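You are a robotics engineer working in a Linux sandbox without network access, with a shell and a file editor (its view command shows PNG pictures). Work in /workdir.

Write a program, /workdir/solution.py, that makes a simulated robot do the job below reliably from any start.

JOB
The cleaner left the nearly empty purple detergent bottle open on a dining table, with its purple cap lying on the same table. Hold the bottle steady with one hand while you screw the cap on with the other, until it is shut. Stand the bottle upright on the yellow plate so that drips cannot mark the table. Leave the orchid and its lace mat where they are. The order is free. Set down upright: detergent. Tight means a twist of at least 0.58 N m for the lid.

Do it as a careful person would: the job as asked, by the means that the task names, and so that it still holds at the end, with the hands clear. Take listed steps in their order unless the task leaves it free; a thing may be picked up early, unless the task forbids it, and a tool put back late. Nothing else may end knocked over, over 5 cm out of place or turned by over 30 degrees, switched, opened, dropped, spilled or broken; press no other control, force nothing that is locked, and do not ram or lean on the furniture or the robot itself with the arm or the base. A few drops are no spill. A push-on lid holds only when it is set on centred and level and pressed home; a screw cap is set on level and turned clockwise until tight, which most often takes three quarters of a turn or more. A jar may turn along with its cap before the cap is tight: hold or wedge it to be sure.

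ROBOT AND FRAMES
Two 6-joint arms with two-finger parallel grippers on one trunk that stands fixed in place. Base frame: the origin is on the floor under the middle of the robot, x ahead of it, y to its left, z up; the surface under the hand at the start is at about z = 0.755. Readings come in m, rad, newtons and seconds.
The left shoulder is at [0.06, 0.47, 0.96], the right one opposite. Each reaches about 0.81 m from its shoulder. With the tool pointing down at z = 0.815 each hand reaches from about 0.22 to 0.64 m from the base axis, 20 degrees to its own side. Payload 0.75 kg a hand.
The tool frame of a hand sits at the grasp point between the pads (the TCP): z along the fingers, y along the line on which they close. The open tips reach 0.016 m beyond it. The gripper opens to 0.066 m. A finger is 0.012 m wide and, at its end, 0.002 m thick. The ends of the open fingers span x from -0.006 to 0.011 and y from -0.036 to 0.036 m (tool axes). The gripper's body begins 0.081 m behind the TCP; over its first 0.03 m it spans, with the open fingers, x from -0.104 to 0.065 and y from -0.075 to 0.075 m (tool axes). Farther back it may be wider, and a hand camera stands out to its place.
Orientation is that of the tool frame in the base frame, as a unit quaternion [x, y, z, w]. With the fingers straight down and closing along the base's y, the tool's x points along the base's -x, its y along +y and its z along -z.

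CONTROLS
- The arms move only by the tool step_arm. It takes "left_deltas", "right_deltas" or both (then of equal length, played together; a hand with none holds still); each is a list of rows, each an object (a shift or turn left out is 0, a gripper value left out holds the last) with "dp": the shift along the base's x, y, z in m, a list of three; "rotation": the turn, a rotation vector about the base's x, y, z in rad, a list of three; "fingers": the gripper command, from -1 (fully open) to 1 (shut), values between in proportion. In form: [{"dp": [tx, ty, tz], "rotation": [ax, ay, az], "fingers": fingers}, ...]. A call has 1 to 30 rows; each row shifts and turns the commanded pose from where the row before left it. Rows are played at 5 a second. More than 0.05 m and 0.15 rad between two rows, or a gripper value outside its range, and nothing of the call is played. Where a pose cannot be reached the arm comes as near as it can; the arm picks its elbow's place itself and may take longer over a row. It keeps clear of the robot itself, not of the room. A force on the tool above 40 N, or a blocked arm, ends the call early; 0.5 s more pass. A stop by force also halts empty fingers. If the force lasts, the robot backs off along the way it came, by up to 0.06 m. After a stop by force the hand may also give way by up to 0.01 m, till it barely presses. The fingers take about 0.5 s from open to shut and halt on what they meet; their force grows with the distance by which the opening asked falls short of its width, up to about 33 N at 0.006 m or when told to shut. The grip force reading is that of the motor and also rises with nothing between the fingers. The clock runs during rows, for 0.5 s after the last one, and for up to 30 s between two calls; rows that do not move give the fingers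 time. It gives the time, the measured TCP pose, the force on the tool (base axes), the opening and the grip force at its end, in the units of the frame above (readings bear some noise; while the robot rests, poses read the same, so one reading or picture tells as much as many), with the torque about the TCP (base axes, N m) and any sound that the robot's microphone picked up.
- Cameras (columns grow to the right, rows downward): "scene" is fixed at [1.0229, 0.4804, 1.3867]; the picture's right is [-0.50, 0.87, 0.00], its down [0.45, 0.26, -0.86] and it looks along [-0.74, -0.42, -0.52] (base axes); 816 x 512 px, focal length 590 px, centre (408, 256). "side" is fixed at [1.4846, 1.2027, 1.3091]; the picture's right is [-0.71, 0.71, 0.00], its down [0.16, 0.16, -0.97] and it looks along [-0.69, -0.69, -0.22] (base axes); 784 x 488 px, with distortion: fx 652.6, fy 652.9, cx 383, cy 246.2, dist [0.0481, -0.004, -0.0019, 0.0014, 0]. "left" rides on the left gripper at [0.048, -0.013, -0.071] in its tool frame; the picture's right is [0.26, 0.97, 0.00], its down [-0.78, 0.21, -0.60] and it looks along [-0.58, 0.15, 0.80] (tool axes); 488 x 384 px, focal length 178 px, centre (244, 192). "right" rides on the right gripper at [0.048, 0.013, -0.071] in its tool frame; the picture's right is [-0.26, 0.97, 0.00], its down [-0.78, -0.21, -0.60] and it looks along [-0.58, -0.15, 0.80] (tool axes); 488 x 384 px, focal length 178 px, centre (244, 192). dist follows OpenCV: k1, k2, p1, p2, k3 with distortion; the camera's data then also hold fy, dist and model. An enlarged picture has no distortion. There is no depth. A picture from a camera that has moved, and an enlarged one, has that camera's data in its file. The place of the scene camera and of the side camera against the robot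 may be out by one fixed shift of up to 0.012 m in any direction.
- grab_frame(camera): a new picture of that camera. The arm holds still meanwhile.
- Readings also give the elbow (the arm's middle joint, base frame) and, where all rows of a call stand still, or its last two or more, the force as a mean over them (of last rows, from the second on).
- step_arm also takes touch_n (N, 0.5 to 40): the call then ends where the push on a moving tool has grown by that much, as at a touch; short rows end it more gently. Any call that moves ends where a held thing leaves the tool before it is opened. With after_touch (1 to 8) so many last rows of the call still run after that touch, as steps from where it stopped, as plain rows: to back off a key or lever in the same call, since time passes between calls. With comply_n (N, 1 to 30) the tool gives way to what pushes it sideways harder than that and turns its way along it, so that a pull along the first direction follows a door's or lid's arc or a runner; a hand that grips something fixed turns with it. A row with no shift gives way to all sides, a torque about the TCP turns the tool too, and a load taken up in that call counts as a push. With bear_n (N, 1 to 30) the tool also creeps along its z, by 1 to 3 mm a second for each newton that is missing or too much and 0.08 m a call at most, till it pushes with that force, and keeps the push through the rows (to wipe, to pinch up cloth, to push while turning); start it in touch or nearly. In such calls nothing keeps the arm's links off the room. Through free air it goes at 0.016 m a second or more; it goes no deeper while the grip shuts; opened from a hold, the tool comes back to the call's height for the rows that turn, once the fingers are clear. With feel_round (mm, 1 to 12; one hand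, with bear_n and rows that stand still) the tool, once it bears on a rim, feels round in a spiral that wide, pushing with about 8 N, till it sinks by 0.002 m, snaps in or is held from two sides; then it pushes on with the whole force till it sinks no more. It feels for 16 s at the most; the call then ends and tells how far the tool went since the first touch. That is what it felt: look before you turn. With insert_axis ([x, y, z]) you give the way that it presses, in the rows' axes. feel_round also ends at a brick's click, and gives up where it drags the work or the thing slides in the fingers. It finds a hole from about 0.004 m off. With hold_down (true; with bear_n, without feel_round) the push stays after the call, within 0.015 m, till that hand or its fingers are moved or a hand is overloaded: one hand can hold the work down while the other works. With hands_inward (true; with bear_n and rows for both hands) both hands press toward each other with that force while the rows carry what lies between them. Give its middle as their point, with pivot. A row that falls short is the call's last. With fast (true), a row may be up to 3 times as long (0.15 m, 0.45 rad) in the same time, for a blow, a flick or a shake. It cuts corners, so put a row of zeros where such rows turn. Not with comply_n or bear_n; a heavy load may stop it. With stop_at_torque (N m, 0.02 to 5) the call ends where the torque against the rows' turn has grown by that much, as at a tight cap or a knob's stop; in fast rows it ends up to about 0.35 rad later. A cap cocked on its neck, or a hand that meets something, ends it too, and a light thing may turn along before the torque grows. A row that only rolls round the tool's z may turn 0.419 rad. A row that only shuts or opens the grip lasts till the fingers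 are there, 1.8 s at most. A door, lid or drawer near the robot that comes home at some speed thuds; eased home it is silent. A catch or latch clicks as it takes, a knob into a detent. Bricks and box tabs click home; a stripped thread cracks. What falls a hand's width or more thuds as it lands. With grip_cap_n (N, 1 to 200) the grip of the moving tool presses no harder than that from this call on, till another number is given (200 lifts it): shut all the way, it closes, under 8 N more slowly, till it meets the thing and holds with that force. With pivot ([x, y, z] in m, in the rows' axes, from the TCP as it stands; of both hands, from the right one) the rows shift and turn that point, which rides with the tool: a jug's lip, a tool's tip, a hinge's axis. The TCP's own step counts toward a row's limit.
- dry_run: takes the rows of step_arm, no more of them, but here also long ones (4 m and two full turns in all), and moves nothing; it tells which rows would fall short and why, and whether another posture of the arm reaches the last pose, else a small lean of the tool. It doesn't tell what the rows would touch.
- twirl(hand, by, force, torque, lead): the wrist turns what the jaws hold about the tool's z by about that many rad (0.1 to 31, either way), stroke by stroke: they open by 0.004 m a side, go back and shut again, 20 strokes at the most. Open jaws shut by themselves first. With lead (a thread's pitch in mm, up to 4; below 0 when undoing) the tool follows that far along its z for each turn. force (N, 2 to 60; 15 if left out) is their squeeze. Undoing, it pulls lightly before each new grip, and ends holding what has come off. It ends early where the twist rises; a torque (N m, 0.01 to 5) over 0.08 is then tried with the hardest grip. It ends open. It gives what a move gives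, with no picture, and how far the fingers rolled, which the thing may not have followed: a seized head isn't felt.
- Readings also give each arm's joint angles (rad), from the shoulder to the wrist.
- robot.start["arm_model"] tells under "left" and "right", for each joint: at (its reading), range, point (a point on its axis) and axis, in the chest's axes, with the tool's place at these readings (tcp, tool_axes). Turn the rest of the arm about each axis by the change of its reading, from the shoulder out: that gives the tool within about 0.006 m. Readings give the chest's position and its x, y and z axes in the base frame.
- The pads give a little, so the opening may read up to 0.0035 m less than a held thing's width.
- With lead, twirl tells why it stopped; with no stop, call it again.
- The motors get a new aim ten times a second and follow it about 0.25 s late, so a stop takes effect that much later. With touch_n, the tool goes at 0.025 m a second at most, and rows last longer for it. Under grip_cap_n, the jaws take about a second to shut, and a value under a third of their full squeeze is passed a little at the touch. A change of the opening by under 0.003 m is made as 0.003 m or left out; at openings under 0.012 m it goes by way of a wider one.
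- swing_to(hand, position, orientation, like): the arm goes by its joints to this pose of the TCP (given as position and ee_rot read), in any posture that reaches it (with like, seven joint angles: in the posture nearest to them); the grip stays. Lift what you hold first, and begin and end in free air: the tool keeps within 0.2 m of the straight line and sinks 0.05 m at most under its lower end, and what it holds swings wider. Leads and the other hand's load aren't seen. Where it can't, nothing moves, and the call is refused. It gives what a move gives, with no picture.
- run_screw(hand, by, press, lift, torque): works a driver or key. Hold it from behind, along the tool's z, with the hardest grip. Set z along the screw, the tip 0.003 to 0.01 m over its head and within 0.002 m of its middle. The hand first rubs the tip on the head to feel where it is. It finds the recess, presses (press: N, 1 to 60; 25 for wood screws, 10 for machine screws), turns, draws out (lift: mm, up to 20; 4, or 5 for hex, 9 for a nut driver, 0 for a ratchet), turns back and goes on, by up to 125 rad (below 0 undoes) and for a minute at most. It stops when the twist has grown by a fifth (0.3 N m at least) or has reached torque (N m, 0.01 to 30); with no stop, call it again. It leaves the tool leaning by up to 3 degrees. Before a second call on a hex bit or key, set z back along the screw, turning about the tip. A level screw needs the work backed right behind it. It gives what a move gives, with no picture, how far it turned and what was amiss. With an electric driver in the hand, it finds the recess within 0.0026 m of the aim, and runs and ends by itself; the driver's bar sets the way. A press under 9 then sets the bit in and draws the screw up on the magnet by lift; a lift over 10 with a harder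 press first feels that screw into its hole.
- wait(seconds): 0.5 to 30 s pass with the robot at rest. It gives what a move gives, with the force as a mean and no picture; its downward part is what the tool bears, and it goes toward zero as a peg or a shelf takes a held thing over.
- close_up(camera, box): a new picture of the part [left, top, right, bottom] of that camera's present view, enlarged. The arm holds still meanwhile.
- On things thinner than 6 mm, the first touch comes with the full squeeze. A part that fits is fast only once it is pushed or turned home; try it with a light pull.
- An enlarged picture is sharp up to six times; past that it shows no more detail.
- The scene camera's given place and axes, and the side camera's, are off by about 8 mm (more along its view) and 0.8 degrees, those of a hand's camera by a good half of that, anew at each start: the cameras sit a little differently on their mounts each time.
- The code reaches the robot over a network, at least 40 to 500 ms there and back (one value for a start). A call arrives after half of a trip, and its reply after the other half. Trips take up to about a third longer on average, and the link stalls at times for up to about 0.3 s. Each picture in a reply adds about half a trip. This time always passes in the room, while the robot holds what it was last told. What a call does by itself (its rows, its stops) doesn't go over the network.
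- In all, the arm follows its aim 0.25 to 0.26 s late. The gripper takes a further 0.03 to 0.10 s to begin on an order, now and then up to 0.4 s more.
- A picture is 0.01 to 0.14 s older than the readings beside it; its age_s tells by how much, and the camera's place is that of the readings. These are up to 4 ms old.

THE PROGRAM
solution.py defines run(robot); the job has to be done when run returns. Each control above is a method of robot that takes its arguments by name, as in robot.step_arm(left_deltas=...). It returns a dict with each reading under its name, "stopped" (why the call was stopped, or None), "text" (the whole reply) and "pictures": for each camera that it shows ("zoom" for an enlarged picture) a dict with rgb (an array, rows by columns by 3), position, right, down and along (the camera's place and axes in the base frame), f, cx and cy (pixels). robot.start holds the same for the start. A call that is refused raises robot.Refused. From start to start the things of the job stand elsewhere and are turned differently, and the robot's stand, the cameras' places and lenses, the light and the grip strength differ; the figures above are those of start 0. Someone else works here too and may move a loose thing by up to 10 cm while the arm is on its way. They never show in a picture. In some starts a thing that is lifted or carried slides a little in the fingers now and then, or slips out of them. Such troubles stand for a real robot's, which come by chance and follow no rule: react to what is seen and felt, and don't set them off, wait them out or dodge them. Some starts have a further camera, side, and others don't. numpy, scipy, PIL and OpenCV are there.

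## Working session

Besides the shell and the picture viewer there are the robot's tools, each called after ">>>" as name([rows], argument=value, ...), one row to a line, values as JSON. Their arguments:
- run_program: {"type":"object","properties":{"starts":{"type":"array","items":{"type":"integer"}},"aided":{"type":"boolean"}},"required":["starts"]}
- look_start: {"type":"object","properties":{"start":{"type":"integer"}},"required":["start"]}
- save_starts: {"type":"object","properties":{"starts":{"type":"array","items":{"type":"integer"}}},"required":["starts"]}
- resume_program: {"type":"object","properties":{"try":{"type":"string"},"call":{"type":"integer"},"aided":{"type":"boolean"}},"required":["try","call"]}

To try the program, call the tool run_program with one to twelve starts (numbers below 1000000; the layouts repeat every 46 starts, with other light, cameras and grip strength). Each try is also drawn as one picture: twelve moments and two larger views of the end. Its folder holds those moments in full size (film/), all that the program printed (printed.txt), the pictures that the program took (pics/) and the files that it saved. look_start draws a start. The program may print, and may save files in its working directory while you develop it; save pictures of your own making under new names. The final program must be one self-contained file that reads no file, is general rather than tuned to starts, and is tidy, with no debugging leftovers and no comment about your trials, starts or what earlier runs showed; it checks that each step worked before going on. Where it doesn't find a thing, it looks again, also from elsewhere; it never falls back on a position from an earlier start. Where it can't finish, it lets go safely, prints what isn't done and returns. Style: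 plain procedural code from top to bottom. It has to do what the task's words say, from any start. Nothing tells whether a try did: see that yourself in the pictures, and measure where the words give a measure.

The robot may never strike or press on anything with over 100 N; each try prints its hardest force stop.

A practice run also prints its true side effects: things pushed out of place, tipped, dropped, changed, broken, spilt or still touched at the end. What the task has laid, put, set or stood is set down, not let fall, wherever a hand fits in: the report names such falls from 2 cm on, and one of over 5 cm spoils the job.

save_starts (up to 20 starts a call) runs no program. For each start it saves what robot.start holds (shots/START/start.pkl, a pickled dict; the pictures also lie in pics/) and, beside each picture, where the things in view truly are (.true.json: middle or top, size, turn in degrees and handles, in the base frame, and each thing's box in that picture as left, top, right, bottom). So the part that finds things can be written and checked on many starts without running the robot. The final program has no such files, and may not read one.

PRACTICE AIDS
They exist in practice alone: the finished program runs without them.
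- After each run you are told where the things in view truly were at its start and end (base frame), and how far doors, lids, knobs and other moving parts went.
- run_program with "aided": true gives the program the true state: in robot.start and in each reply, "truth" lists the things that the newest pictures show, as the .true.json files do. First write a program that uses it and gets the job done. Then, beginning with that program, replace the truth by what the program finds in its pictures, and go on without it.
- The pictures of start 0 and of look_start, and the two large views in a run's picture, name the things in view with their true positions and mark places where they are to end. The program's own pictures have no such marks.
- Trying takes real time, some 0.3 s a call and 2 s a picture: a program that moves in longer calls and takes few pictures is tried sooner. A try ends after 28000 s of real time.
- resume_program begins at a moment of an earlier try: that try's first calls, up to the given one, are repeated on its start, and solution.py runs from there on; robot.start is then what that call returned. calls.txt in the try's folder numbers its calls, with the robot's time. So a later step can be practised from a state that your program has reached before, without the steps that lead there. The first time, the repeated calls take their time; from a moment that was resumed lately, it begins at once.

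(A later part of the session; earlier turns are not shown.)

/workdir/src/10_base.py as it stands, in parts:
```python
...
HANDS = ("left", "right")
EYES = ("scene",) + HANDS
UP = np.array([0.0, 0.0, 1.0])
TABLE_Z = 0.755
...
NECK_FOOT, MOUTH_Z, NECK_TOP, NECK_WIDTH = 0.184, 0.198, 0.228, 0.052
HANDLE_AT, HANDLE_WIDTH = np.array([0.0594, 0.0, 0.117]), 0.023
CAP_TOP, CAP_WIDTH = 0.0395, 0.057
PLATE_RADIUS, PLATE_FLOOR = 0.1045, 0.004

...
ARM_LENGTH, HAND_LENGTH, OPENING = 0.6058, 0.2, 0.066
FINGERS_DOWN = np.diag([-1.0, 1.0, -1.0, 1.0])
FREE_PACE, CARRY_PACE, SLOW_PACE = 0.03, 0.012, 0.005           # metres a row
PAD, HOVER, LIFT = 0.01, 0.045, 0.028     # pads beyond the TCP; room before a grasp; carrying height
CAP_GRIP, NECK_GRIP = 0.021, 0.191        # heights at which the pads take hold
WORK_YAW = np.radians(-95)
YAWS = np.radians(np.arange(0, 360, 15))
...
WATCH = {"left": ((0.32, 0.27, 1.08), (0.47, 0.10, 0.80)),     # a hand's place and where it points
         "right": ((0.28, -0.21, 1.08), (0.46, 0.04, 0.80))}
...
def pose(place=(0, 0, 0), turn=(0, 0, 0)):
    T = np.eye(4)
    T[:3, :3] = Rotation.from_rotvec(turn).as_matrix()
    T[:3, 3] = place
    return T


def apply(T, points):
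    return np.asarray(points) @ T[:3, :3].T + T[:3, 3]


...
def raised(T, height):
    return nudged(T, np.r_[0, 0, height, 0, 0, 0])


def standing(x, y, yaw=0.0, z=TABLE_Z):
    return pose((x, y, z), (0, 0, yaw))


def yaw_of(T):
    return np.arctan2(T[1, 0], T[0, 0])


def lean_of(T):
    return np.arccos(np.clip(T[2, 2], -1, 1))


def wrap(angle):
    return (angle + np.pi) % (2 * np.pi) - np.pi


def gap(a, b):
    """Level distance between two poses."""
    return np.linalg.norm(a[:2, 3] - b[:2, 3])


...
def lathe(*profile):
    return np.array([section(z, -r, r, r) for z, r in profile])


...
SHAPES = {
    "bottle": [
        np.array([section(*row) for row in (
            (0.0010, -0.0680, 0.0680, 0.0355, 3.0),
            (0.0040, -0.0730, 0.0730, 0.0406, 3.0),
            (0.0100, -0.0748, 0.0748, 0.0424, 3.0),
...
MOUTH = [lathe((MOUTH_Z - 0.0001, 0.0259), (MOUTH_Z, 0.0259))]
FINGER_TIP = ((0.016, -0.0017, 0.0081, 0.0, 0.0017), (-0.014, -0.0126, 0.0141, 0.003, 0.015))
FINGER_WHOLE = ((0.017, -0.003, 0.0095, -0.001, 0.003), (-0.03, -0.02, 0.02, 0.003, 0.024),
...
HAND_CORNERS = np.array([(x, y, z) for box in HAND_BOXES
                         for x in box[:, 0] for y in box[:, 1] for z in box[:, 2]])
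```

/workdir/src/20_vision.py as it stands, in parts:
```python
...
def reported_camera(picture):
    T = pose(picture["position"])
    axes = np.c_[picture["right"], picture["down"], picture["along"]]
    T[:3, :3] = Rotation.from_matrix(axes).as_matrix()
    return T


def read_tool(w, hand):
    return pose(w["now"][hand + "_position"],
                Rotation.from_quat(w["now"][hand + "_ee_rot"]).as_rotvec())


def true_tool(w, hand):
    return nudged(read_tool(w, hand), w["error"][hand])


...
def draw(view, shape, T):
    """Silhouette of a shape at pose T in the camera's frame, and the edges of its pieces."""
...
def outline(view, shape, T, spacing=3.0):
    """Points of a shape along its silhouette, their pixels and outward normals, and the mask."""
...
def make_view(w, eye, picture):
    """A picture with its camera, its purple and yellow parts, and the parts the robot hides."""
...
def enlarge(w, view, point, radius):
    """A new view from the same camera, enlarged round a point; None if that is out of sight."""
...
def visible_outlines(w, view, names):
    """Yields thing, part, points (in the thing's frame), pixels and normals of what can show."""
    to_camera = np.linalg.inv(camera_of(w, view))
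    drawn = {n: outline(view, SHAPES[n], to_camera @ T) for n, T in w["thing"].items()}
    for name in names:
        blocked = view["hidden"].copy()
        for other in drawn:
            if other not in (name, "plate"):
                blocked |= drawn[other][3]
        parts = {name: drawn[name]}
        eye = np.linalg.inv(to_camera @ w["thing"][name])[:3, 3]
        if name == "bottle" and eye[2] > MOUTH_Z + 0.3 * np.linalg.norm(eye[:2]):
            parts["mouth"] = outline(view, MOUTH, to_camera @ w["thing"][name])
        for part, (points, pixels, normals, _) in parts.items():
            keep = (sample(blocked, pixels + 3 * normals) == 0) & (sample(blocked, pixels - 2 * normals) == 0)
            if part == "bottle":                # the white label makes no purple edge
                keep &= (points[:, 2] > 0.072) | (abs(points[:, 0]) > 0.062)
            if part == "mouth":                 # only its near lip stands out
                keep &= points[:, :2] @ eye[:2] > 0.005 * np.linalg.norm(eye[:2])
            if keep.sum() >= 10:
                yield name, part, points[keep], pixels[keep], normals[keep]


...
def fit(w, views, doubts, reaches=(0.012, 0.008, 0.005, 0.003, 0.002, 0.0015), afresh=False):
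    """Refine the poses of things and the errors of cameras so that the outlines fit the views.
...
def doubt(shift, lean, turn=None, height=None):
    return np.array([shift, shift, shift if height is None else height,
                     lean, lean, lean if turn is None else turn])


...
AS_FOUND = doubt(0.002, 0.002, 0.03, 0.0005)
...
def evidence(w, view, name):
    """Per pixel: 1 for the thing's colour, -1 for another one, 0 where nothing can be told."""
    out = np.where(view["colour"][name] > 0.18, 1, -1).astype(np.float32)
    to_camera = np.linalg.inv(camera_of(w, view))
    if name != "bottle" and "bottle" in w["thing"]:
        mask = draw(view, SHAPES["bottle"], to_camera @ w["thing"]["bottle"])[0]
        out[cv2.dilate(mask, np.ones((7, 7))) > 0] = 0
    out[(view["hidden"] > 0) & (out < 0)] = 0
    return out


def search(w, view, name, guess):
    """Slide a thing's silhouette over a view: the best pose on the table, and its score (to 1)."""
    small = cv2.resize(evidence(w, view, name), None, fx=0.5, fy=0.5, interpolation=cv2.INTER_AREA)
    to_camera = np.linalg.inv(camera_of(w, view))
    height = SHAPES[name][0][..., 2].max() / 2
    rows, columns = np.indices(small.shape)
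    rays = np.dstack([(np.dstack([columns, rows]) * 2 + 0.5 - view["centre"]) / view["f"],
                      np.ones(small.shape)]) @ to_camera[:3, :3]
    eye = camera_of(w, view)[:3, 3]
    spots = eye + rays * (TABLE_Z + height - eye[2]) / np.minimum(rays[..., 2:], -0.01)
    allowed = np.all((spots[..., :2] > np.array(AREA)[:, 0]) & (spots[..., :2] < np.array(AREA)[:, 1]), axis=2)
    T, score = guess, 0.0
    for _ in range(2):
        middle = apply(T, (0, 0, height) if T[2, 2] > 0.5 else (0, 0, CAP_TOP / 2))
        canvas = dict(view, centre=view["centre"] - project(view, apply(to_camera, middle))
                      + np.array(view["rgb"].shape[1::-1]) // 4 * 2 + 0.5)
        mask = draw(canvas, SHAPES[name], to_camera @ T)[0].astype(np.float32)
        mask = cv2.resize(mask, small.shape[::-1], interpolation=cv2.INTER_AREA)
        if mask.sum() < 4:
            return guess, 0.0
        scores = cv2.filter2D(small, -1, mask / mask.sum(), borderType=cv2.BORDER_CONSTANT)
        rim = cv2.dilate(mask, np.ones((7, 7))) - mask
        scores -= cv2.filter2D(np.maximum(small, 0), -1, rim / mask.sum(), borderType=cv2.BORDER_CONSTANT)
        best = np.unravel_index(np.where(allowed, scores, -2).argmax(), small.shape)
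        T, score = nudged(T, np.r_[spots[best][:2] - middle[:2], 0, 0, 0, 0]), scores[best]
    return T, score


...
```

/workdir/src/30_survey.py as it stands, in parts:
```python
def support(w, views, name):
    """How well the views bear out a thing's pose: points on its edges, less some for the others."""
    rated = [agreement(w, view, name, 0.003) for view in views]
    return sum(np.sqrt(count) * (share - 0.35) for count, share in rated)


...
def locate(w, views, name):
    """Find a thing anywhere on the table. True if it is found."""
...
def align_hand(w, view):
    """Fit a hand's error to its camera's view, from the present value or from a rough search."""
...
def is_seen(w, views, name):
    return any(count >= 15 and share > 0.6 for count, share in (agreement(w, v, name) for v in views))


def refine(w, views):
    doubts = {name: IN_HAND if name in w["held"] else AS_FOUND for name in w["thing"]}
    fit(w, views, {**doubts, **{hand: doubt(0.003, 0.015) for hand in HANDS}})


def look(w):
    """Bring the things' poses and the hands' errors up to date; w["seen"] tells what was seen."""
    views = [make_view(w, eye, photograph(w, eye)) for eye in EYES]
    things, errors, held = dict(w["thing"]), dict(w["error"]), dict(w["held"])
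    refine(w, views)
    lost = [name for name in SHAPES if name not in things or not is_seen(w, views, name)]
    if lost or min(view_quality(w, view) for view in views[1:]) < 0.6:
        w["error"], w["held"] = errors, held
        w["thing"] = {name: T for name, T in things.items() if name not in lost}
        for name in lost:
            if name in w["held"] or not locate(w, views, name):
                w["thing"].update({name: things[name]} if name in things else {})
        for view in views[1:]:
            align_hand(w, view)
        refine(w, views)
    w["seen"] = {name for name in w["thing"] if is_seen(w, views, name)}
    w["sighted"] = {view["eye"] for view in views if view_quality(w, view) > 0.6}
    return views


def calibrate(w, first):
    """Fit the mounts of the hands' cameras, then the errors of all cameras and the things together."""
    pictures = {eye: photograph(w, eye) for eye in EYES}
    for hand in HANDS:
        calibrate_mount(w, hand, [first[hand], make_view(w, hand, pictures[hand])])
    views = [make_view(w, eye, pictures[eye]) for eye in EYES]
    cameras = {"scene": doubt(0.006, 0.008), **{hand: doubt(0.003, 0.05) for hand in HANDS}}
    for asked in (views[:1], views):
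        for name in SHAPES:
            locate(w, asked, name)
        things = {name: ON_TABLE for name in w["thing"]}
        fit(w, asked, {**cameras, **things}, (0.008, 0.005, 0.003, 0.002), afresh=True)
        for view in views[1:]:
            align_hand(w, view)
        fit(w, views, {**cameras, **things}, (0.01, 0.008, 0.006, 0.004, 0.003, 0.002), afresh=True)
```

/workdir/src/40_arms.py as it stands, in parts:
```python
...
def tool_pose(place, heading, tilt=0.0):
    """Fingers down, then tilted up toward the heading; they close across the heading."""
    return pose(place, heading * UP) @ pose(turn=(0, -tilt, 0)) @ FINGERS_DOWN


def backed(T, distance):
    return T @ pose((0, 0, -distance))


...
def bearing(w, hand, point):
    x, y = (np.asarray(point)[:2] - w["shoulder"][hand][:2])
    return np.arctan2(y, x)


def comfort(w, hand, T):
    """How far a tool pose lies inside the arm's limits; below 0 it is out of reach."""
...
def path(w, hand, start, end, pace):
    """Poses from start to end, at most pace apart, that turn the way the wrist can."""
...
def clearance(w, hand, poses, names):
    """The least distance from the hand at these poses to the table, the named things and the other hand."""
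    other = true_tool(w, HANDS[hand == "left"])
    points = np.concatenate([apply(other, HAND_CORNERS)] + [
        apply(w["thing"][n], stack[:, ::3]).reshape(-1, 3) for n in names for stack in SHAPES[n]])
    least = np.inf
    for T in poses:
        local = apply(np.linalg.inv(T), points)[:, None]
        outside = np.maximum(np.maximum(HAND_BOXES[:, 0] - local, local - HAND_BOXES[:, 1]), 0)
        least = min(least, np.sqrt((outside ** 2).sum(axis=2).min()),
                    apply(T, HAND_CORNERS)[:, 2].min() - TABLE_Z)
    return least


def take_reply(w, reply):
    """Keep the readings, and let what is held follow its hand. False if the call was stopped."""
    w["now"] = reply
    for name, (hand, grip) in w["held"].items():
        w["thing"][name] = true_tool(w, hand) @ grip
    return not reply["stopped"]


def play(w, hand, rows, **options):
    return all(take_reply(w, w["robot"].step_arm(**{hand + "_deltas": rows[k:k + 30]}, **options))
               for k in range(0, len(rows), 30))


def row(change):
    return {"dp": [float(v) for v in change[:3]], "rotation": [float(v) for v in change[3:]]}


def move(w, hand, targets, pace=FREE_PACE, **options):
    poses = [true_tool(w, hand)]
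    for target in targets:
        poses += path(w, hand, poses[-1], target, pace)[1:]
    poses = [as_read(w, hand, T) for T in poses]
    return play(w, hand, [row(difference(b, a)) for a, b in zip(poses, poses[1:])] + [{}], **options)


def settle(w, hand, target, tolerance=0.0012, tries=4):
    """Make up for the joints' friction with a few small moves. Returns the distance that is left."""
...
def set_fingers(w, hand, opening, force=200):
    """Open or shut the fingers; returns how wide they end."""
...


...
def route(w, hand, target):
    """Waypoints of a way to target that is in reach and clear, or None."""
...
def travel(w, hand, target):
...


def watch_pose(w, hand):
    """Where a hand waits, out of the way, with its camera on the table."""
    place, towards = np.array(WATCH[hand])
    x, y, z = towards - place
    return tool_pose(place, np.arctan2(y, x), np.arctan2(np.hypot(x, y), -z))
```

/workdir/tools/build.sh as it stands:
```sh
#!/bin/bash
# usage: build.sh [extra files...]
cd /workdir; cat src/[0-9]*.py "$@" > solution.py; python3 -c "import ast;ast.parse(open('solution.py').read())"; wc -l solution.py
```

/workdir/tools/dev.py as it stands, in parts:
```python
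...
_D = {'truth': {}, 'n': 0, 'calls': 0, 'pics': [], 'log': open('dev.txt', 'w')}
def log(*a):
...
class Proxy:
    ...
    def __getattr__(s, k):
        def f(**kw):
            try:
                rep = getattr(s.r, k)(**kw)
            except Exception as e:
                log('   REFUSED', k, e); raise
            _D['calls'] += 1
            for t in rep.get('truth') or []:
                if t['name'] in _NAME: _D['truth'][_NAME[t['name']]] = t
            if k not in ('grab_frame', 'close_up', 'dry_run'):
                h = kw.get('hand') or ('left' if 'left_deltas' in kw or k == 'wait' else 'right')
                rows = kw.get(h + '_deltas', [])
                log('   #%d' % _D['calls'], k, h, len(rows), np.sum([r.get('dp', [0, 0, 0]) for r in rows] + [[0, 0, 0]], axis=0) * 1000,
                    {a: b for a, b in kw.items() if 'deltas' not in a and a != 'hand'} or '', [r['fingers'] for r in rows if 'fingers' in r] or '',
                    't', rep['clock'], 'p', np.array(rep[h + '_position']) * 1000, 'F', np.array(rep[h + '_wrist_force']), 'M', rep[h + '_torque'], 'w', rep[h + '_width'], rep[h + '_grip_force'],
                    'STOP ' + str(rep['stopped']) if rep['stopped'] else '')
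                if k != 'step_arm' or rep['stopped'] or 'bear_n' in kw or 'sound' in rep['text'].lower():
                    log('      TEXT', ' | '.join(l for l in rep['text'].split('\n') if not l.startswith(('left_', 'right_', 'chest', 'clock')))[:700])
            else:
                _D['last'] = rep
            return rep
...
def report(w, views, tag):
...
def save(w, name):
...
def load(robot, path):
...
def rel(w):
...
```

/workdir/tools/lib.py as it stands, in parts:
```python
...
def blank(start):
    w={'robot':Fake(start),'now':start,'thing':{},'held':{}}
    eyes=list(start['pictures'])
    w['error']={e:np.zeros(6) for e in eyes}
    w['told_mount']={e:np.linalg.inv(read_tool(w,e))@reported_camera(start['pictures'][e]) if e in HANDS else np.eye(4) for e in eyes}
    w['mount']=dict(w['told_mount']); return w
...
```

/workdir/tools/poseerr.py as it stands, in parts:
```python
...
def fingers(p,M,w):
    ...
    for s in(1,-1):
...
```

```bash
cd /workdir && cp -r src /tmp/src_before_013 && python3 - <<'EOF'
import re
def sub(path, a, b, n=1):
    s=open(path).read(); assert s.count(a)>=1, (path,a); 
    if n==1: assert s.count(a)==1, (path,a,s.count(a))
    open(path,'w').write(s.replace(a,b))
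B,V,S,A='src/10_base.py','src/20_vision.py','src/30_survey.py','src/40_arms.py'
sub(B,'''CAP_TOP, CAP_WIDTH = 0.0395, 0.057
''','''CAP_TOP, CAP_WIDTH, SEAT_Z = 0.0395, 0.057, 0.192       # SEAT_Z: the cap's foot on the bottle
''')
sub(B,'PAD, HOVER, LIFT = 0.01, 0.045, 0.028','PAD, HOVER, LIFT = 0.01, 0.05, 0.032')
sub(B,'CAP_GRIP, NECK_GRIP = 0.021, 0.191 ','CAP_GRIP, NECK_GRIP = 0.021, 0.199 ')
sub(B,'''WORK_YAW = ''','''WRIST_TURN = 2.8                          # how far the wrist is turned either way
SNUG, TIGHT = 0.3, 0.85                   # twist in N m; TIGHT leaves a margin for the joints' friction
WORK_YAW = ''')
sub(B,'''FINGER_TIP = ''','''NECK = [lathe((MOUTH_Z, NECK_WIDTH / 2), (NECK_TOP, NECK_WIDTH / 2))]        # room kept for the thread
FINGER_TIP = ''')
sub(V,'outline(view, SHAPES[n], to_camera @ T)','outline(view, w["shape"][n], to_camera @ T)')
sub(V,'if name == "bottle" and eye[2] >','if name == "bottle" and "cap" in w["shape"] and eye[2] >')
sub(V,'mask = draw(view, SHAPES["bottle"], to_camera','mask = draw(view, w["shape"]["bottle"], to_camera')
sub(V,'mask = draw(canvas, SHAPES[name], to_camera','mask = draw(canvas, w["shape"][name], to_camera')
sub(S,'lost = [name for name in SHAPES if','lost = [name for name in w["shape"] if')
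sub(S,'''            if name in w["held"] or not locate(w, views, name):
                w["thing"].update({name: things[name]} if name in things else {})
        for view in views[1:]:
            align_hand(w, view)
''','''            if name in w["held"] or not locate(w, views, name):
                w["thing"].update({name: things[name]} if name in things else {})
        for view in views[1:]:
            align_hand(w, view)
        for name in set(lost) & set(w["held"]):
            find_in_hand(w, views, name)
''')
sub(S,'''def refine(w, views):''','''def find_in_hand(w, views, name):
    """Find a held thing that has slid or swung between the fingers."""
    hand, start = w["held"][name][0], w["thing"][name]
    tool = true_tool(w, hand)
    pads = tool @ pose((0, 0, PAD))
    best = -np.inf, start
    for slide, swing in product((0, 0.012, 0.024), np.arange(-3, 4) * (0.25 if name == "cap" else 0.06)):
        T = raised(pads @ pose(turn=(0, swing, 0)) @ np.linalg.inv(pads) @ start, -slide)
        w["thing"][name], w["held"][name] = T, (hand, np.linalg.inv(tool) @ T)
        fit(w, views, {name: doubt(0.005, 0.1)}, (0.01, 0.006, 0.004, 0.002))
        if is_seen(w, views, name) and support(w, views, name) > best[0]:
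            best = support(w, views, name), w["thing"][name]
    w["thing"][name], w["held"][name] = best[1], (hand, np.linalg.inv(tool) @ best[1])


def refine(w, views):''')
sub(S,'''def calibrate(w, first):''','''def look_closely(w):
    """Look, then fit again with an enlarged picture of the bottle's neck."""
    views = look(w)
    views[0] = enlarge(w, views[0], apply(w["thing"]["bottle"], (0, 0, NECK_TOP)), 0.06) or views[0]
    doubts = {name: doubt(0.001, 0.03) if name == "cap" else AS_FOUND for name in w["thing"]}
    fit(w, views, {**doubts, **{hand: doubt(0.002, 0.01) for hand in HANDS}}, (0.004, 0.003, 0.002, 0.001, 0.0007))
    return views


def calibrate(w, first):''')
sub(A,'''    points = np.concatenate([apply(other, HAND_CORNERS)] + [
        apply(w["thing"][n], stack[:, ::3]).reshape(-1, 3) for n in names for stack in SHAPES[n]])
''','''    points = np.concatenate([apply(other, HAND_CORNERS)] + [
        apply(w["thing"][n], stack[:, ::3]).reshape(-1, 3)
        for n in names for stack in w["shape"][n] + (NECK if n == "bottle" else [])])
''')
sub(A,'''    """Keep the readings, and let what is held follow its hand. False if the call was stopped."""
    w["now"] = reply
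    for name, (hand, grip) in w["held"].items():
        w["thing"][name] = true_tool(w, hand) @ grip
    return not reply["stopped"]
''','''    """Keep the readings, and let what is held follow its hand. False after a stop or a loss."""
    w["now"] = reply
    lost = [name for name, (hand, _) in w["held"].items() if reply[hand + "_width"] < 0.03]
    for name in lost:
        print(f"The {name} slipped out of the fingers.")
        del w["held"][name], w["thing"][name]
    for name, (hand, grip) in w["held"].items():
        w["thing"][name] = true_tool(w, hand) @ grip
    return not (reply["stopped"] or lost)
''')
EOF
cat > src/50_steps.py <<'EOF'


# ---------------------------------------------------------------- picking up and setting down

def passes_others(w, name, poses):
    """Whether a thing that is carried low through these poses keeps clear of the bottle and the cap."""
    if "cap" not in w["thing"]:
        return True
    pairs = [(T, w["thing"]["cap"]) if name == "bottle" else (w["thing"]["bottle"], T) for T in poses]
    offsets = np.array([apply(np.linalg.inv(bottle), cap[:3, 3])[:2] for bottle, cap in pairs])
    room = np.linalg.norm(np.maximum(abs(offsets) - (0.05, 0.018), 0), axis=1) - 0.025 - CAP_WIDTH / 2
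    return room.min() >= min(0.012, room[0] - 0.001)


def plan_carry(w, name, hands, height, goals):
    """The easiest grasp at this height on a thing's axis that can take it to one of the goals.

    goals holds (cost, pose) pairs. Returns the hand, the tool's pose in the thing's frame and the
    goal, or None.
    """
    T, options = w["thing"][name], []
    others = [n for n in w["thing"] if n not in (name, "plate")]
    for hand, tilt, turn in product(hands, np.radians(np.arange(0, 51, 10)), YAWS - np.pi):
        start = backed(tool_pose(apply(T, (0, 0, height)), bearing(w, hand, T[:3, 3]) + turn, tilt), PAD)
        grip = np.linalg.inv(T) @ start
        ease = min(comfort(w, hand, P) for P in (backed(start, HOVER), raised(start, LIFT)))
        if ease > 0 and clearance(w, hand, [start, backed(start, HOVER)], others) > 0.009:
            for cost, goal in goals:
                least = min(ease, comfort(w, hand, raised(goal @ grip, HOVER)))
                spin = abs(wrap(yaw_of(goal) - yaw_of(T)))
                cost += tilt + 0.1 * abs(turn) + (0.05 + 0.5 * tilt) * spin - 2 * min(least, 0.2)
                options += [(cost, hand, grip, goal)] if least > 0 else []
    for _, hand, grip, goal in sorted(options, key=lambda option: option[0])[:300]:
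        way = path(w, hand, raised(T @ grip, LIFT), raised(goal @ grip, LIFT), 0.02)
        if (min(comfort(w, hand, P) for P in way) > 0 and clearance(w, hand, way, others) > 0.009
                and passes_others(w, name, [P @ np.linalg.inv(grip) for P in way])
                and route(w, hand, backed(T @ grip, HOVER))):
            return hand, grip, goal
    return None


def reach_for(w, hand, name, grip):
    """Bring the open fingers round a thing, by sight. False if it has moved or the hand is stopped."""
    planned = w["thing"][name]
    if not travel(w, hand, backed(planned @ grip, HOVER)):
        return False
    for distance in (HOVER, 0.7 * HOVER):
        settle(w, hand, backed(w["thing"][name] @ grip, distance), 0.003, 2)
        look(w)
        if name not in w["seen"] or hand not in w["sighted"] or gap(w["thing"][name], planned) > 0.012:
            return False
    target = w["thing"][name] @ grip
    settle(w, hand, backed(target, 0.6 * HOVER), 0.0015, 2)
    return move(w, hand, [target], SLOW_PACE) and settle(w, hand, target, 0.002, 2) < 0.006


def pinch(w, hand, width):
    """Shut the fingers. True if they hold something of this width."""
    return abs(set_fingers(w, hand, 0) + 0.001 - width) < 0.004


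def pick(w, hand, name, grip):
    """Take hold of a thing by its cap or neck. True if it is held."""
    width = NECK_WIDTH if name == "bottle" and "cap" in w["shape"] else CAP_WIDTH
    if reach_for(w, hand, name, grip) and pinch(w, hand, width):
        w["held"][name] = hand, np.linalg.inv(true_tool(w, hand)) @ w["thing"][name]
    return name in w["held"]


def let_go(w, hand):
    """Open the fingers and draw the hand back along them."""
    w["held"] = {name: hold for name, hold in w["held"].items() if hold[0] != hand}
    set_fingers(w, hand, OPENING)
    target = backed(true_tool(w, hand), HOVER + 0.005)
    move(w, hand, [target], CARRY_PACE)
    settle(w, hand, target, 0.01, 2)


def withdraw(w, hand):
    """Bring a hand, open and empty, to its waiting place."""
    if w["now"][hand + "_width"] < OPENING - 0.004:
        let_go(w, hand)
    for _ in range(3):
        if np.linalg.norm(true_tool(w, hand)[:3, 3] - WATCH[hand][0]) > 0.04:
            travel(w, hand, watch_pose(w, hand))


def tool_for(w, name, T):
    """The pose of the holding hand that puts a thing at T."""
    return T @ np.linalg.inv(w["held"][name][1])


def lift(w, name, height):
    """Raise a held thing straight up to a height; the joints' friction eats part of each move."""
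    hand, start = w["held"][name][0], w["thing"][name]
    for _ in range(4):
        if name in w["held"] and w["thing"][name][2, 3] < height - 0.005:
            move(w, hand, [tool_for(w, name, raised(start, height - start[2, 3]))], CARRY_PACE)
    return name in w["held"]


def set_down(w, name, goal):
    """Lower a held thing on to goal until it bears there."""
    hand = w["held"][name][0]
    settle(w, hand, tool_for(w, name, raised(goal, 0.012)), 0.003, 2)
    for _ in range(3):
        if name in w["held"] and w["thing"][name][2, 3] > goal[2, 3] + 0.002:
            play(w, hand, [{}] * 6, bear_n=2, insert_axis=[0, 0, -1])
    if name in w["held"]:
        w["thing"][name] = standing(*w["thing"][name][:2, 3], yaw_of(w["thing"][name]), goal[2, 3])


def carry(w, name, hand, grip, goal):
    """Pick a thing up, carry it low in short stretches with a look after each, and set it down at goal.

    A goal on the plate follows the plate.
    """
    withdraw(w, HANDS[hand == "left"])
    plated = gap(goal, w["thing"]["plate"]) < 0.01
    if pick(w, hand, name, grip):
        for _ in range(12):
            if not lift(w, name, goal[2, 3] + LIFT):
                break
            look(w)
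            if plated:
                goal = on_plate(w, yaw_of(goal))
            way = path(w, hand, true_tool(w, hand), tool_for(w, name, raised(goal, LIFT)), CARRY_PACE)
            if w["thing"][name][2, 3] > goal[2, 3] + LIFT - 0.01:
                if len(way) <= 2:
                    break
                move(w, hand, [way[:8][-1]], CARRY_PACE)
            if name not in w["held"]:
                break
        if name in w["held"]:
            set_down(w, name, goal)
    let_go(w, hand)
EOF
cat > src/60_run.py <<'EOF'


# ---------------------------------------------------------------- getting ready

def wake(robot):
    """Bring the hands to their waiting places, calibrate the cameras and find the things."""
    start = robot.start
    w = {"robot": robot, "now": start, "shape": dict(SHAPES), "thing": {}, "held": {},
         "error": {eye: np.zeros(6) for eye in EYES}, "told_mount": {"scene": np.eye(4)}, "shoulder": {},
         "seen": set(), "sighted": set(), "turned": 0.0, "tight": False}
    for hand in HANDS:
        camera = reported_camera(start["pictures"][hand])
        w["told_mount"][hand] = np.linalg.inv(read_tool(w, hand)) @ camera
        w["shoulder"][hand] = np.add(start["chest position"], start["arm_model"][hand]["point"][1])
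    w["mount"] = dict(w["told_mount"])
    first = {hand: make_view(w, hand, start["pictures"][hand]) for hand in HANDS}
    for hand in ("right", "left"):
        move(w, hand, [watch_pose(w, hand)])
    calibrate(w, first)
    return w


def find_things(w):
    """Look, if need be also from elsewhere. True if the places of all things are known."""
    look(w)
    for shift in (0, 0.12, -0.12):
        if w["seen"] != set(w["shape"]):
            for hand in HANDS:
                if w["now"][hand + "_width"] > OPENING - 0.004:
                    travel(w, hand, watch_pose(w, hand, shift))
            look(w)
    if "plate" in w["thing"]:                   # the table is known to reach this far toward the robot
        w.setdefault("near_x", w["thing"]["plate"][0, 3] - 0.11)
    return len(w["thing"]) == len(w["shape"])


def on_plate(w, yaw):
    return standing(*w["thing"]["plate"][:2, 3], yaw, TABLE_Z + PLATE_FLOOR)


def free_spots(w, name):
    """Places on the table with room for a thing."""
    radius = {"bottle": 0.075, "cap": 0.045, "plate": PLATE_RADIUS}
    spots = [standing(w["near_x"] + x, y) for x in (0, 0.06, 0.12) for y in np.arange(-0.1, 0.31, 0.05)]
    return [T for T in spots if all(gap(T, P) > radius[name] + radius[other] + 0.01
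                                    for other, P in w["thing"].items() if other != name)]


def handle_grip():
    return backed(tool_pose(HANDLE_AT, np.pi, np.pi / 2 - 0.25), PAD - 0.004)


def work_ease(w, T):
    """How well a bottle at T suits the right hand at its handle and the left hand over its neck."""
    over = tool_pose(apply(T, (0, 0, NECK_TOP + 0.06)), bearing(w, "left", T[:3, 3]))
    return min(comfort(w, "left", over), comfort(w, "right", T @ handle_grip()),
               10 * (gap(T, w["thing"]["plate"]) - PLATE_RADIUS - 0.07))


def work_place(w):
    spots = product(w["near_x"] + np.arange(0, 0.08, 0.01), np.arange(-0.05, 0.25, 0.01))
    return max((standing(x, y, WORK_YAW) for x, y in spots), key=lambda T: work_ease(w, T))


def at_work_place(w):
    bottle, place = w["thing"]["bottle"], work_place(w)
    return gap(bottle, place) < 0.015 and abs(wrap(yaw_of(bottle) - WORK_YAW)) < 0.3


def upright_grip(w, cap):
    """The left tool's pose, in the frame of a cap at this pose, for a grasp from straight above.

    None if that is out of reach, or if the cap is in the bottle's way.
    """
    if gap(cap, work_place(w)) > 0.15:
        for turn in sorted(YAWS - np.pi, key=abs)[:13]:
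            tool = backed(tool_pose(apply(cap, (0, 0, CAP_GRIP)), bearing(w, "left", cap[:3, 3]) + turn), PAD)
            way = [raised(tool, height) for height in np.arange(0, 0.21, 0.05)]
            if min(comfort(w, "left", P) for P in way) > 0 and clearance(w, "left", way, ["bottle"]) > 0.009:
                return np.linalg.inv(cap) @ tool
    return None


def stage_cap(w):
    """Move the cap to where it can be taken from straight above: on the plate, if that is in reach."""
    for spots in ([on_plate(w, 0)], free_spots(w, "cap")):
        goals = [(0, T @ pose(turn=yaw * UP)) for T in spots if upright_grip(w, T) is not None for yaw in YAWS]
        plan = plan_carry(w, "cap", ["left"], CAP_GRIP, goals)
        if plan:
            return carry(w, "cap", *plan)
    return bring_bottle(w)


def bring_bottle(w):
    """Stand the bottle where both hands reach it, its handle toward the right hand."""
    withdraw(w, "right")
    place = work_place(w)
    goals = [(1.5 * min(abs(yaw), 0.6) + 0.1 * abs(yaw), place @ pose(turn=yaw * UP)) for yaw in YAWS - np.pi]
    plan = plan_carry(w, "bottle", HANDS, NECK_GRIP, goals)
    if plan:
        carry(w, "bottle", *plan)


def hold_bottle(w):
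    withdraw(w, "left")
    if not (reach_for(w, "right", "bottle", handle_grip()) and pinch(w, "right", HANDLE_WIDTH)):
        let_go(w, "right")


def is_steadied(w):
    return abs(w["now"]["right_width"] - HANDLE_WIDTH) < 0.005


# ---------------------------------------------------------------- the cap

def cap_offset(w):
    """The cap's foot in the bottle's frame, and how far the cap leans against the bottle."""
    T = np.linalg.inv(w["thing"]["bottle"]) @ w["thing"]["cap"]
    return T[:3, 3], lean_of(T)


def over_neck(w, height):
    """The left tool's pose that holds the cap this high over the neck, on a slope that ends on its axis.

    Down that slope each joint keeps turning one way, so its friction does not put the hand off.
    """
    bottle = w["thing"]["bottle"]
    heading = bearing(w, "left", bottle[:3, 3])
    spin = heading - yaw_of(true_tool(w, "left") @ FINGERS_DOWN) + yaw_of(w["thing"]["cap"]) - yaw_of(bottle)
    aside = apply(pose(turn=heading * UP), (0.35, 0.3, 0)) * (height - 0.004)
    return tool_for(w, "cap", pose(aside) @ bottle @ pose((0, 0, NECK_TOP + height), spin * UP))


def line_up(w):
    """Bring the held cap just over the neck, by sight. True if it is centred and level there."""
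    if not (lift(w, "cap", TABLE_Z + NECK_TOP + 0.035) and move(w, "left", [over_neck(w, 0.04)], CARRY_PACE)):
        return False
    for step in range(16):
        height = cap_offset(w)[0][2] - NECK_TOP
        if step == 0 or height < 0.016:
            look_closely(w)
        foot, lean = cap_offset(w)
        height = foot[2] - NECK_TOP
        if height < 0.006:
            return np.linalg.norm(foot[:2]) < 0.0018 and lean < 0.035 and {"bottle", "cap"} <= w["seen"]
        if not move(w, "left", [over_neck(w, max(0.65 * height, height - 0.012, 0.004))], SLOW_PACE):
            break
    return False


def seat(w):
    """Feel the cap on to the neck. True if it sits low and level."""
    for _ in range(2):
        play(w, "left", [{}] * 15, bear_n=8, feel_round=3)
        if "cap" not in w["held"]:
            break
        look_closely(w)
        foot, lean = cap_offset(w)
        if lean > 0.1 or foot[2] < SEAT_Z + 0.007:
            return lean <= 0.1
    return False


def put_cap_on(w):
    """Fetch the cap and set it on the neck; from then on it counts as a part of the bottle."""
    home = w["thing"]["cap"]
    if pick(w, "left", "cap", upright_grip(w, home)):
        for _ in range(4):
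            if "cap" in w["held"] and lean_of(w["held"]["cap"][1]) > np.pi - 0.12 and line_up(w) and seat(w):
                del w["held"]["cap"], w["thing"]["cap"], w["shape"]["cap"]
                w["shape"]["bottle"] = SHAPES["bottle"] + [SHAPES["cap"][0] + SEAT_Z * UP]
                return
    if "cap" in w["held"] and lift(w, "cap", TABLE_Z + NECK_TOP + 0.025):
        high = raised(home, w["thing"]["cap"][2, 3] - home[2, 3])
        move(w, "left", [tool_for(w, "cap", T) for T in (high, raised(home, LIFT))], CARRY_PACE)
    if "cap" in w["held"]:
        set_down(w, "cap", home)
    let_go(w, "left")


def wrist(w):
    """The left wrist's angle; it falls as the hand turns clockwise."""
    return w["now"]["left_joint angles"][6]


def roll(w, angle, **options):
    """Turn the left hand clockwise about the direction of its fingers."""
    count = int(abs(angle) / 0.1) + 1
    turn = read_tool(w, "left")[:3, 2] * angle / count
    return play(w, "left", [row(np.r_[0, 0, 0, turn])] * count + [{}], **options)


def twist(w):
    """The clockwise twist of the left hand, as a mean of a few readings."""
    readings = []
    for _ in range(3):
        take_reply(w, w["robot"].wait(seconds=0.5))
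        readings.append(-np.dot(w["now"]["left_torque"], read_tool(w, "left")[:3, 2]))
    return np.mean(readings)


def both_hold(w):
    return is_steadied(w) and w["now"]["left_width"] > CAP_WIDTH - 0.003


def tighten(w):
    """Turn on in small steps while the twist grows, then take the strain off. True if it got tight."""
    felt = 0.0
    for step in range(18):
        if felt >= TIGHT or (felt < SNUG and step > 5) or wrist(w) < -WRIST_TURN or not both_hold(w):
            break
        roll(w, 0.06)
        felt = twist(w)
    tight = felt >= TIGHT and both_hold(w)
    for _ in range(10):
        if felt > SNUG:
            roll(w, -0.06)
            felt = twist(w)
    return tight


def screw_cap(w):
    """Turn the cap by one stroke of the wrist, and tighten it if it comes home."""
    bottle = w["thing"]["bottle"]
    heading = bearing(w, "left", bottle[:3, 3]) + WRIST_TURN - 0.1
    grip = np.linalg.inv(bottle) @ backed(tool_pose(apply(bottle, (0, 0, SEAT_Z + CAP_GRIP)), heading), PAD)
    if both_hold(w) or (reach_for(w, "left", "bottle", grip) and pinch(w, "left", CAP_WIDTH)):
        for _ in range(6):
            room = wrist(w) + WRIST_TURN - 1.0          # the rest is kept for tightening
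            if room < 0.1 or w["tight"] or not both_hold(w):
                break
            if not roll(w, min(room, 2.8), stop_at_torque=SNUG, bear_n=4) or twist(w) > SNUG:
                w["tight"] = tighten(w)
    let_go(w, "left")


# ---------------------------------------------------------------- the job

def stand_on_plate(w):
    withdraw(w, "right")
    look(w)
    plan = plan_carry(w, "bottle", HANDS, SEAT_Z + CAP_GRIP, [(0, on_plate(w, yaw)) for yaw in YAWS])
    if plan:
        carry(w, "bottle", *plan)


def is_on_plate(w):
    return ({"bottle", "plate"} <= w["seen"] and gap(w["thing"]["bottle"], w["thing"]["plate"]) < 0.015
            and lean_of(w["thing"]["bottle"]) < 0.1)


def run(robot):
    w = wake(robot)
    for _ in range(20):
        if not find_things(w) or (w["tight"] and is_on_plate(w)):
            break
        if w["tight"]:
            stand_on_plate(w)
        elif "cap" in w["thing"] and upright_grip(w, w["thing"]["cap"]) is None:
            stage_cap(w)
        elif not is_steadied(w) and not at_work_place(w):
            bring_bottle(w)
        elif not is_steadied(w):
            hold_bottle(w)
        elif "cap" in w["thing"]:
            put_cap_on(w)
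        else:
            screw_cap(w)
    for hand in HANDS:
        withdraw(w, hand)
    look(w)
    print("The cap is tight." if w["tight"] else "Not done: the cap is not screwed on tight.")
    print("The bottle stands on the plate." if is_on_plate(w) else "Not done: the bottle is not on the plate.")
EOF
python3 - <<'EOF'
def sub(path, a, b):
    s=open(path).read(); assert s.count(a)==1, (path,a,s.count(a))
    open(path,'w').write(s.replace(a,b))
sub('/workdir/src/40_arms.py','''def watch_pose(w, hand):
    """Where a hand waits, out of the way, with its camera on the table."""
    place, towards = np.array(WATCH[hand])
''','''def watch_pose(w, hand, shift=0.0):
    """Where a hand waits, out of the way, with its camera on the table; shift takes it along y."""
    place, towards = np.array(WATCH[hand]) + [(0, shift / 2, 0), (0, 2 * shift, 0)]
''')
s=open('/workdir/tools/dev.py').read()
s=s.replace("""            if k not in ('grab_frame', 'close_up', 'dry_run'):""","""            if k == 'wait':
                pass
            elif k not in ('grab_frame', 'close_up', 'dry_run'):""")
s=s.replace("""if k != 'step_arm' or rep['stopped'] or 'bear_n' in kw or 'sound' in rep['text'].lower():
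                    log('      TEXT', ' | '.join(l for l in rep['text'].split('\\n') if not l.startswith(('left_', 'right_', 'chest', 'clock')))[:700])""",
"""extra = [l for l in rep['text'].split('\\n') if not l.startswith(('left_', 'right_', 'chest', 'clock', 'stopped')) and 'joints allow' not in l]
                if extra: log('      TEXT', ' | '.join(extra)[:700])""")
s=s.replace("'STOP ' + str(rep['stopped']) if","'STOP ' + str(rep['stopped'])[:130] if")
s+='''
def _wrap(name, after=None, saving=False):
    f = globals()[name]
    def g(w, *a, **k):
        if saving:
            _D['step'] = _D.get('step', 0) + 1; log('STEP', name); save(w, 's%02d_%s' % (_D['step'], name))
        out = f(w, *a, **k)
        if after: after(w, out)
        return out
    globals()[name] = g
for _n in ('stage_cap', 'bring_bottle', 'hold_bottle', 'put_cap_on', 'screw_cap', 'stand_on_plate'): _wrap(_n, saving=True)
for _n in ('reach_for', 'pinch', 'line_up', 'seat', 'tighten'): _wrap(_n, lambda w, out, n=_n: log('  RESULT', n, out))
def _tw(w, out):
    t = _D['truth']; log('      twist %.2f j7 %.2f' % (out, wrist(w)), 'right', w['now']['right_position'], w['now']['right_width'], 'cap', t.get('cap', {}).get('yaw'), 'bottle', t.get('bottle', {}).get('yaw'), t.get('bottle', {}).get('tilt'))
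_wrap('twist', _tw)
_wrap('look_closely', lambda w, out: (rel(w) if 'cap' in w['thing'] else 0, report(w, out, 'zoom')))
_run = run
def run(robot):
    global wake
    if RESUME: wake = lambda robot: load(robot, RESUME)
    _run(Proxy(robot))
RESUME = None
'''
open('/workdir/tools/dev.py','w').write(s)
s=open('/workdir/tools/lib.py').read()
s=s.replace("'thing':{},'held':{}}","'thing':{},'held':{},'shape':dict(SHAPES)}")
open('/workdir/tools/lib.py','w').write(s)
EOF
tools/build.sh tools/dev.py
```

```text
1280 solution.py
```

>>> run_program(starts=[0], aided=true)

```text
start 0: the program ran to its end; ended at 317 s after 306 calls; force stops 0; side effects: none; picture: runs/014_start0/film.png
truly, at the start (base frame, m): laundry detergent middle [0.461, -0.048, 0.869], turned 32.0 degrees; waffle plate middle [0.481, 0.269, 0.762], turned -135.0 degrees; lid middle [0.516, 0.092, 0.775], turned -135.0 degrees
truly, at the end (base frame, m): laundry detergent middle [0.373, 0.099, 0.869], turned -95.0 degrees; waffle plate middle [0.48, 0.269, 0.762], turned -135.0 degrees; lid middle [0.373, 0.099, 0.968], turned 85.0 degrees
Not done: the cap is not screwed on tight.
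Not done: the bottle is not on the plate.
```

```bash
cd /workdir && cat > tools/brief.sh <<'EOF'
#!/bin/bash
# usage: brief.sh run_dir  -- the main events of a try
grep -E "STEP|PLAN|RESULT|STOP|REL|twist|TEXT|REFUSED|SAVE" /workdir/runs/$1/dev.txt | sed -E 's/ +/ /g' | cut -c1-${2:-230}
EOF
chmod +x tools/brief.sh; tools/brief.sh 014_start0 260 | head -120
```

```text
STEP stage_cap
SAVE s01_stage_cap after call 8
PLAN cap left tilt 10 heading -24 goal [483.3 269.4 759. ] 0 0.1s
 RESULT reach_for True
 RESULT pinch True
STEP bring_bottle
SAVE s02_bring_bottle after call 50
PLAN bottle left tilt 40 heading -22 goal [373.3 100. 755. ] -95 0.2s
 RESULT reach_for True
 RESULT pinch True
STEP hold_bottle
SAVE s03_hold_bottle after call 111
 RESULT reach_for False
STEP hold_bottle
SAVE s04_hold_bottle after call 123
 RESULT reach_for True
 RESULT pinch True
STEP put_cap_on
SAVE s05_put_cap_on after call 140
 RESULT reach_for False
STEP put_cap_on
SAVE s06_put_cap_on after call 161
 RESULT reach_for True
 RESULT pinch True
 REL cap on neck [13.9 -2.2 54.4] lean [-0.1 2.4] cap in hand [-0.8 -0.7 28.5] [0.4 0.7] tool lean [-0.4 1.7]
 REL cap on neck [6.4 0.9 6.4] lean [ 0.9 -1.3] cap in hand [-0.6 -0.5 28.6] [0.1 0.6] tool lean [ 0.5 -1.6]
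 REL cap on neck [-0.2 -0. 5.5] lean [-0.3 -0.2] cap in hand [-1.2 -0.5 28.8] [-0.1 0.3] tool lean [-0.7 -0.3]
 RESULT line_up True
 TEXT the left tool went since the first touch: [0.0001, -0.0001, -0.0004]
 REL cap on neck [ 0.4 -0.3 -35. ] lean [-0.6 -1.1] cap in hand [-0.7 -0.6 28.4] [-3.7 0.3] tool lean [-3.4 1.7]
 RESULT seat True
STEP screw_cap
SAVE s07_screw_cap after call 203
 twist 0.13 j7 -1.77 right [0.3515, 0.0349, 0.8542] 0.0232 cap 86.0 bottle -95.0 0
STEP screw_cap
SAVE s08_screw_cap after call 213
STEP screw_cap
SAVE s09_screw_cap after call 219
STEP screw_cap
SAVE s10_screw_cap after call 224
 TEXT left hand out of reach, approached as far as the arm can: row 1 (row 1: joint 5 at its end (1 is at the shoulder); short by 0.007 m and 0.0 rad)
 TEXT left hand out of reach, approached as far as the arm can: row 2 (row 2: joint 5 at its end (1 is at the shoulder); short by 0.005 m and 0.0 rad)
 TEXT left hand out of reach, approached as far as the arm can: row 4 (row 4: joint 5 at its end (1 is at the shoulder); short by 0.005 m and 0.0 rad)
STEP screw_cap
SAVE s11_screw_cap after call 231
 TEXT left hand out of reach, approached as far as the arm can: row 1 (row 1: joint 5 at its end (1 is at the shoulder); short by 0.01 m and 0.0 rad)
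 TEXT left hand out of reach, approached as far as the arm can: row 2 (row 2: joint 5 at its end (1 is at the shoulder); short by 0.005 m and 0.0 rad)
 TEXT left hand out of reach, approached as far as the arm can: row 2 (row 2: joint 5 at its end (1 is at the shoulder); short by 0.004 m and 0.0 rad)
STEP screw_cap
SAVE s12_screw_cap after call 238
 TEXT left hand out of reach, approached as far as the arm can: row 1 (row 1: joint 5 at its end (1 is at the shoulder); short by 0.009 m and 0.0 rad)
 TEXT left hand out of reach, approached as far as the arm can: row 2 (row 2: joint 5 at its end (1 is at the shoulder); short by 0.005 m and 0.0 rad)
 TEXT left hand out of reach, approached as far as the arm can: row 2 (row 2: joint 5 at its end (1 is at the shoulder); short by 0.005 m and 0.0 rad)
STEP screw_cap
SAVE s13_screw_cap after call 245
 TEXT left hand out of reach, approached as far as the arm can: row 1 (row 1: joint 5 at its end (1 is at the shoulder); short by 0.009 m and 0.0 rad)
 TEXT left hand out of reach, approached as far as the arm can: row 2 (row 2: joint 5 at its end (1 is at the shoulder); short by 0.005 m and 0.0 rad)
 TEXT left hand out of reach, approached as far as the arm can: row 2 (row 2: joint 5 at its end (1 is at the shoulder); short by 0.005 m and 0.0 rad)
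STEP screw_cap
SAVE s14_screw_cap after call 252
 TEXT left hand out of reach, approached as far as the arm can: row 1 (row 1: joint 5 at its end (1 is at the shoulder); short by 0.01 m and 0.0 rad)
 TEXT left hand out of reach, approached as far as the arm can: row 2 (row 2: joint 5 at its end (1 is at the shoulder); short by 0.005 m and 0.0 rad)
 TEXT left hand out of reach, approached as far as the arm can: row 1 (row 1: joint 5 at its end (1 is at the shoulder); short by 0.003 m and 0.0 rad)
STEP screw_cap
SAVE s15_screw_cap after call 259
 TEXT left hand out of reach, approached as far as the arm can: row 1 (row 1: joint 5 at its end (1 is at the shoulder); short by 0.009 m and 0.0 rad)
 TEXT left hand out of reach, approached as far as the arm can: row 2 (row 2: joint 5 at its end (1 is at the shoulder); short by 0.005 m and 0.0 rad)
 TEXT left hand out of reach, approached as far as the arm can: row 1 (row 1: joint 5 at its end (1 is at the shoulder); short by 0.003 m and 0.0 rad)
STEP screw_cap
SAVE s16_screw_cap after call 266
 TEXT left hand out of reach, approached as far as the arm can: row 1 (row 1: joint 5 at its end (1 is at the shoulder); short by 0.009 m and 0.0 rad)
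 TEXT left hand out of reach, approached as far as the arm can: row 2 (row 2: joint 5 at its end (1 is at the shoulder); short by 0.005 m and 0.0 rad)
 TEXT left hand out of reach, approached as far as the arm can: row 2 (row 2: joint 5 at its end (1 is at the shoulder); short by 0.004 m and 0.0 rad)
STEP screw_cap
SAVE s17_screw_cap after call 273
 TEXT left hand out of reach, approached as far as the arm can: row 1 (row 1: joint 5 at its end (1 is at the shoulder); short by 0.01 m and 0.0 rad)
 TEXT left hand out of reach, approached as far as the arm can: row 2 (row 2: joint 5 at its end (1 is at the shoulder); short by 0.005 m and 0.0 rad)
 TEXT left hand out of reach, approached as far as the arm can: row 2 (row 2: joint 5 at its end (1 is at the shoulder); short by 0.005 m and 0.0 rad)
STEP screw_cap
SAVE s18_screw_cap after call 280
 TEXT left hand out of reach, approached as far as the arm can: row 1 (row 1: joint 5 at its end (1 is at the shoulder); short by 0.009 m and 0.0 rad)
 TEXT left hand out of reach, approached as far as the arm can: row 2 (row 2: joint 5 at its end (1 is at the shoulder); short by 0.005 m and 0.0 rad)
 TEXT left hand out of reach, approached as far as the arm can: row 2 (row 2: joint 5 at its end (1 is at the shoulder); short by 0.005 m and 0.0 rad)
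STEP screw_cap
SAVE s19_screw_cap after call 287
 TEXT left hand out of reach, approached as far as the arm can: row 1 (row 1: joint 5 at its end (1 is at the shoulder); short by 0.009 m and 0.0 rad)
 TEXT left hand out of reach, approached as far as the arm can: row 2 (row 2: joint 5 at its end (1 is at the shoulder); short by 0.006 m and 0.0 rad)
 TEXT left hand out of reach, approached as far as the arm can: row 2 (row 2: joint 5 at its end (1 is at the shoulder); short by 0.005 m and 0.0 rad)
STEP screw_cap
SAVE s20_screw_cap after call 294
 TEXT left hand out of reach, approached as far as the arm can: row 1 (row 1: joint 5 at its end (1 is at the shoulder); short by 0.01 m and 0.0 rad)
 TEXT left hand out of reach, approached as far as the arm can: row 2 (row 2: joint 5 at its end (1 is at the shoulder); short by 0.005 m and 0.0 rad)
 TEXT left hand out of reach, approached as far as the arm can: row 2 (row 2: joint 5 at its end (1 is at the shoulder); short by 0.006 m and 0.0 rad)
```

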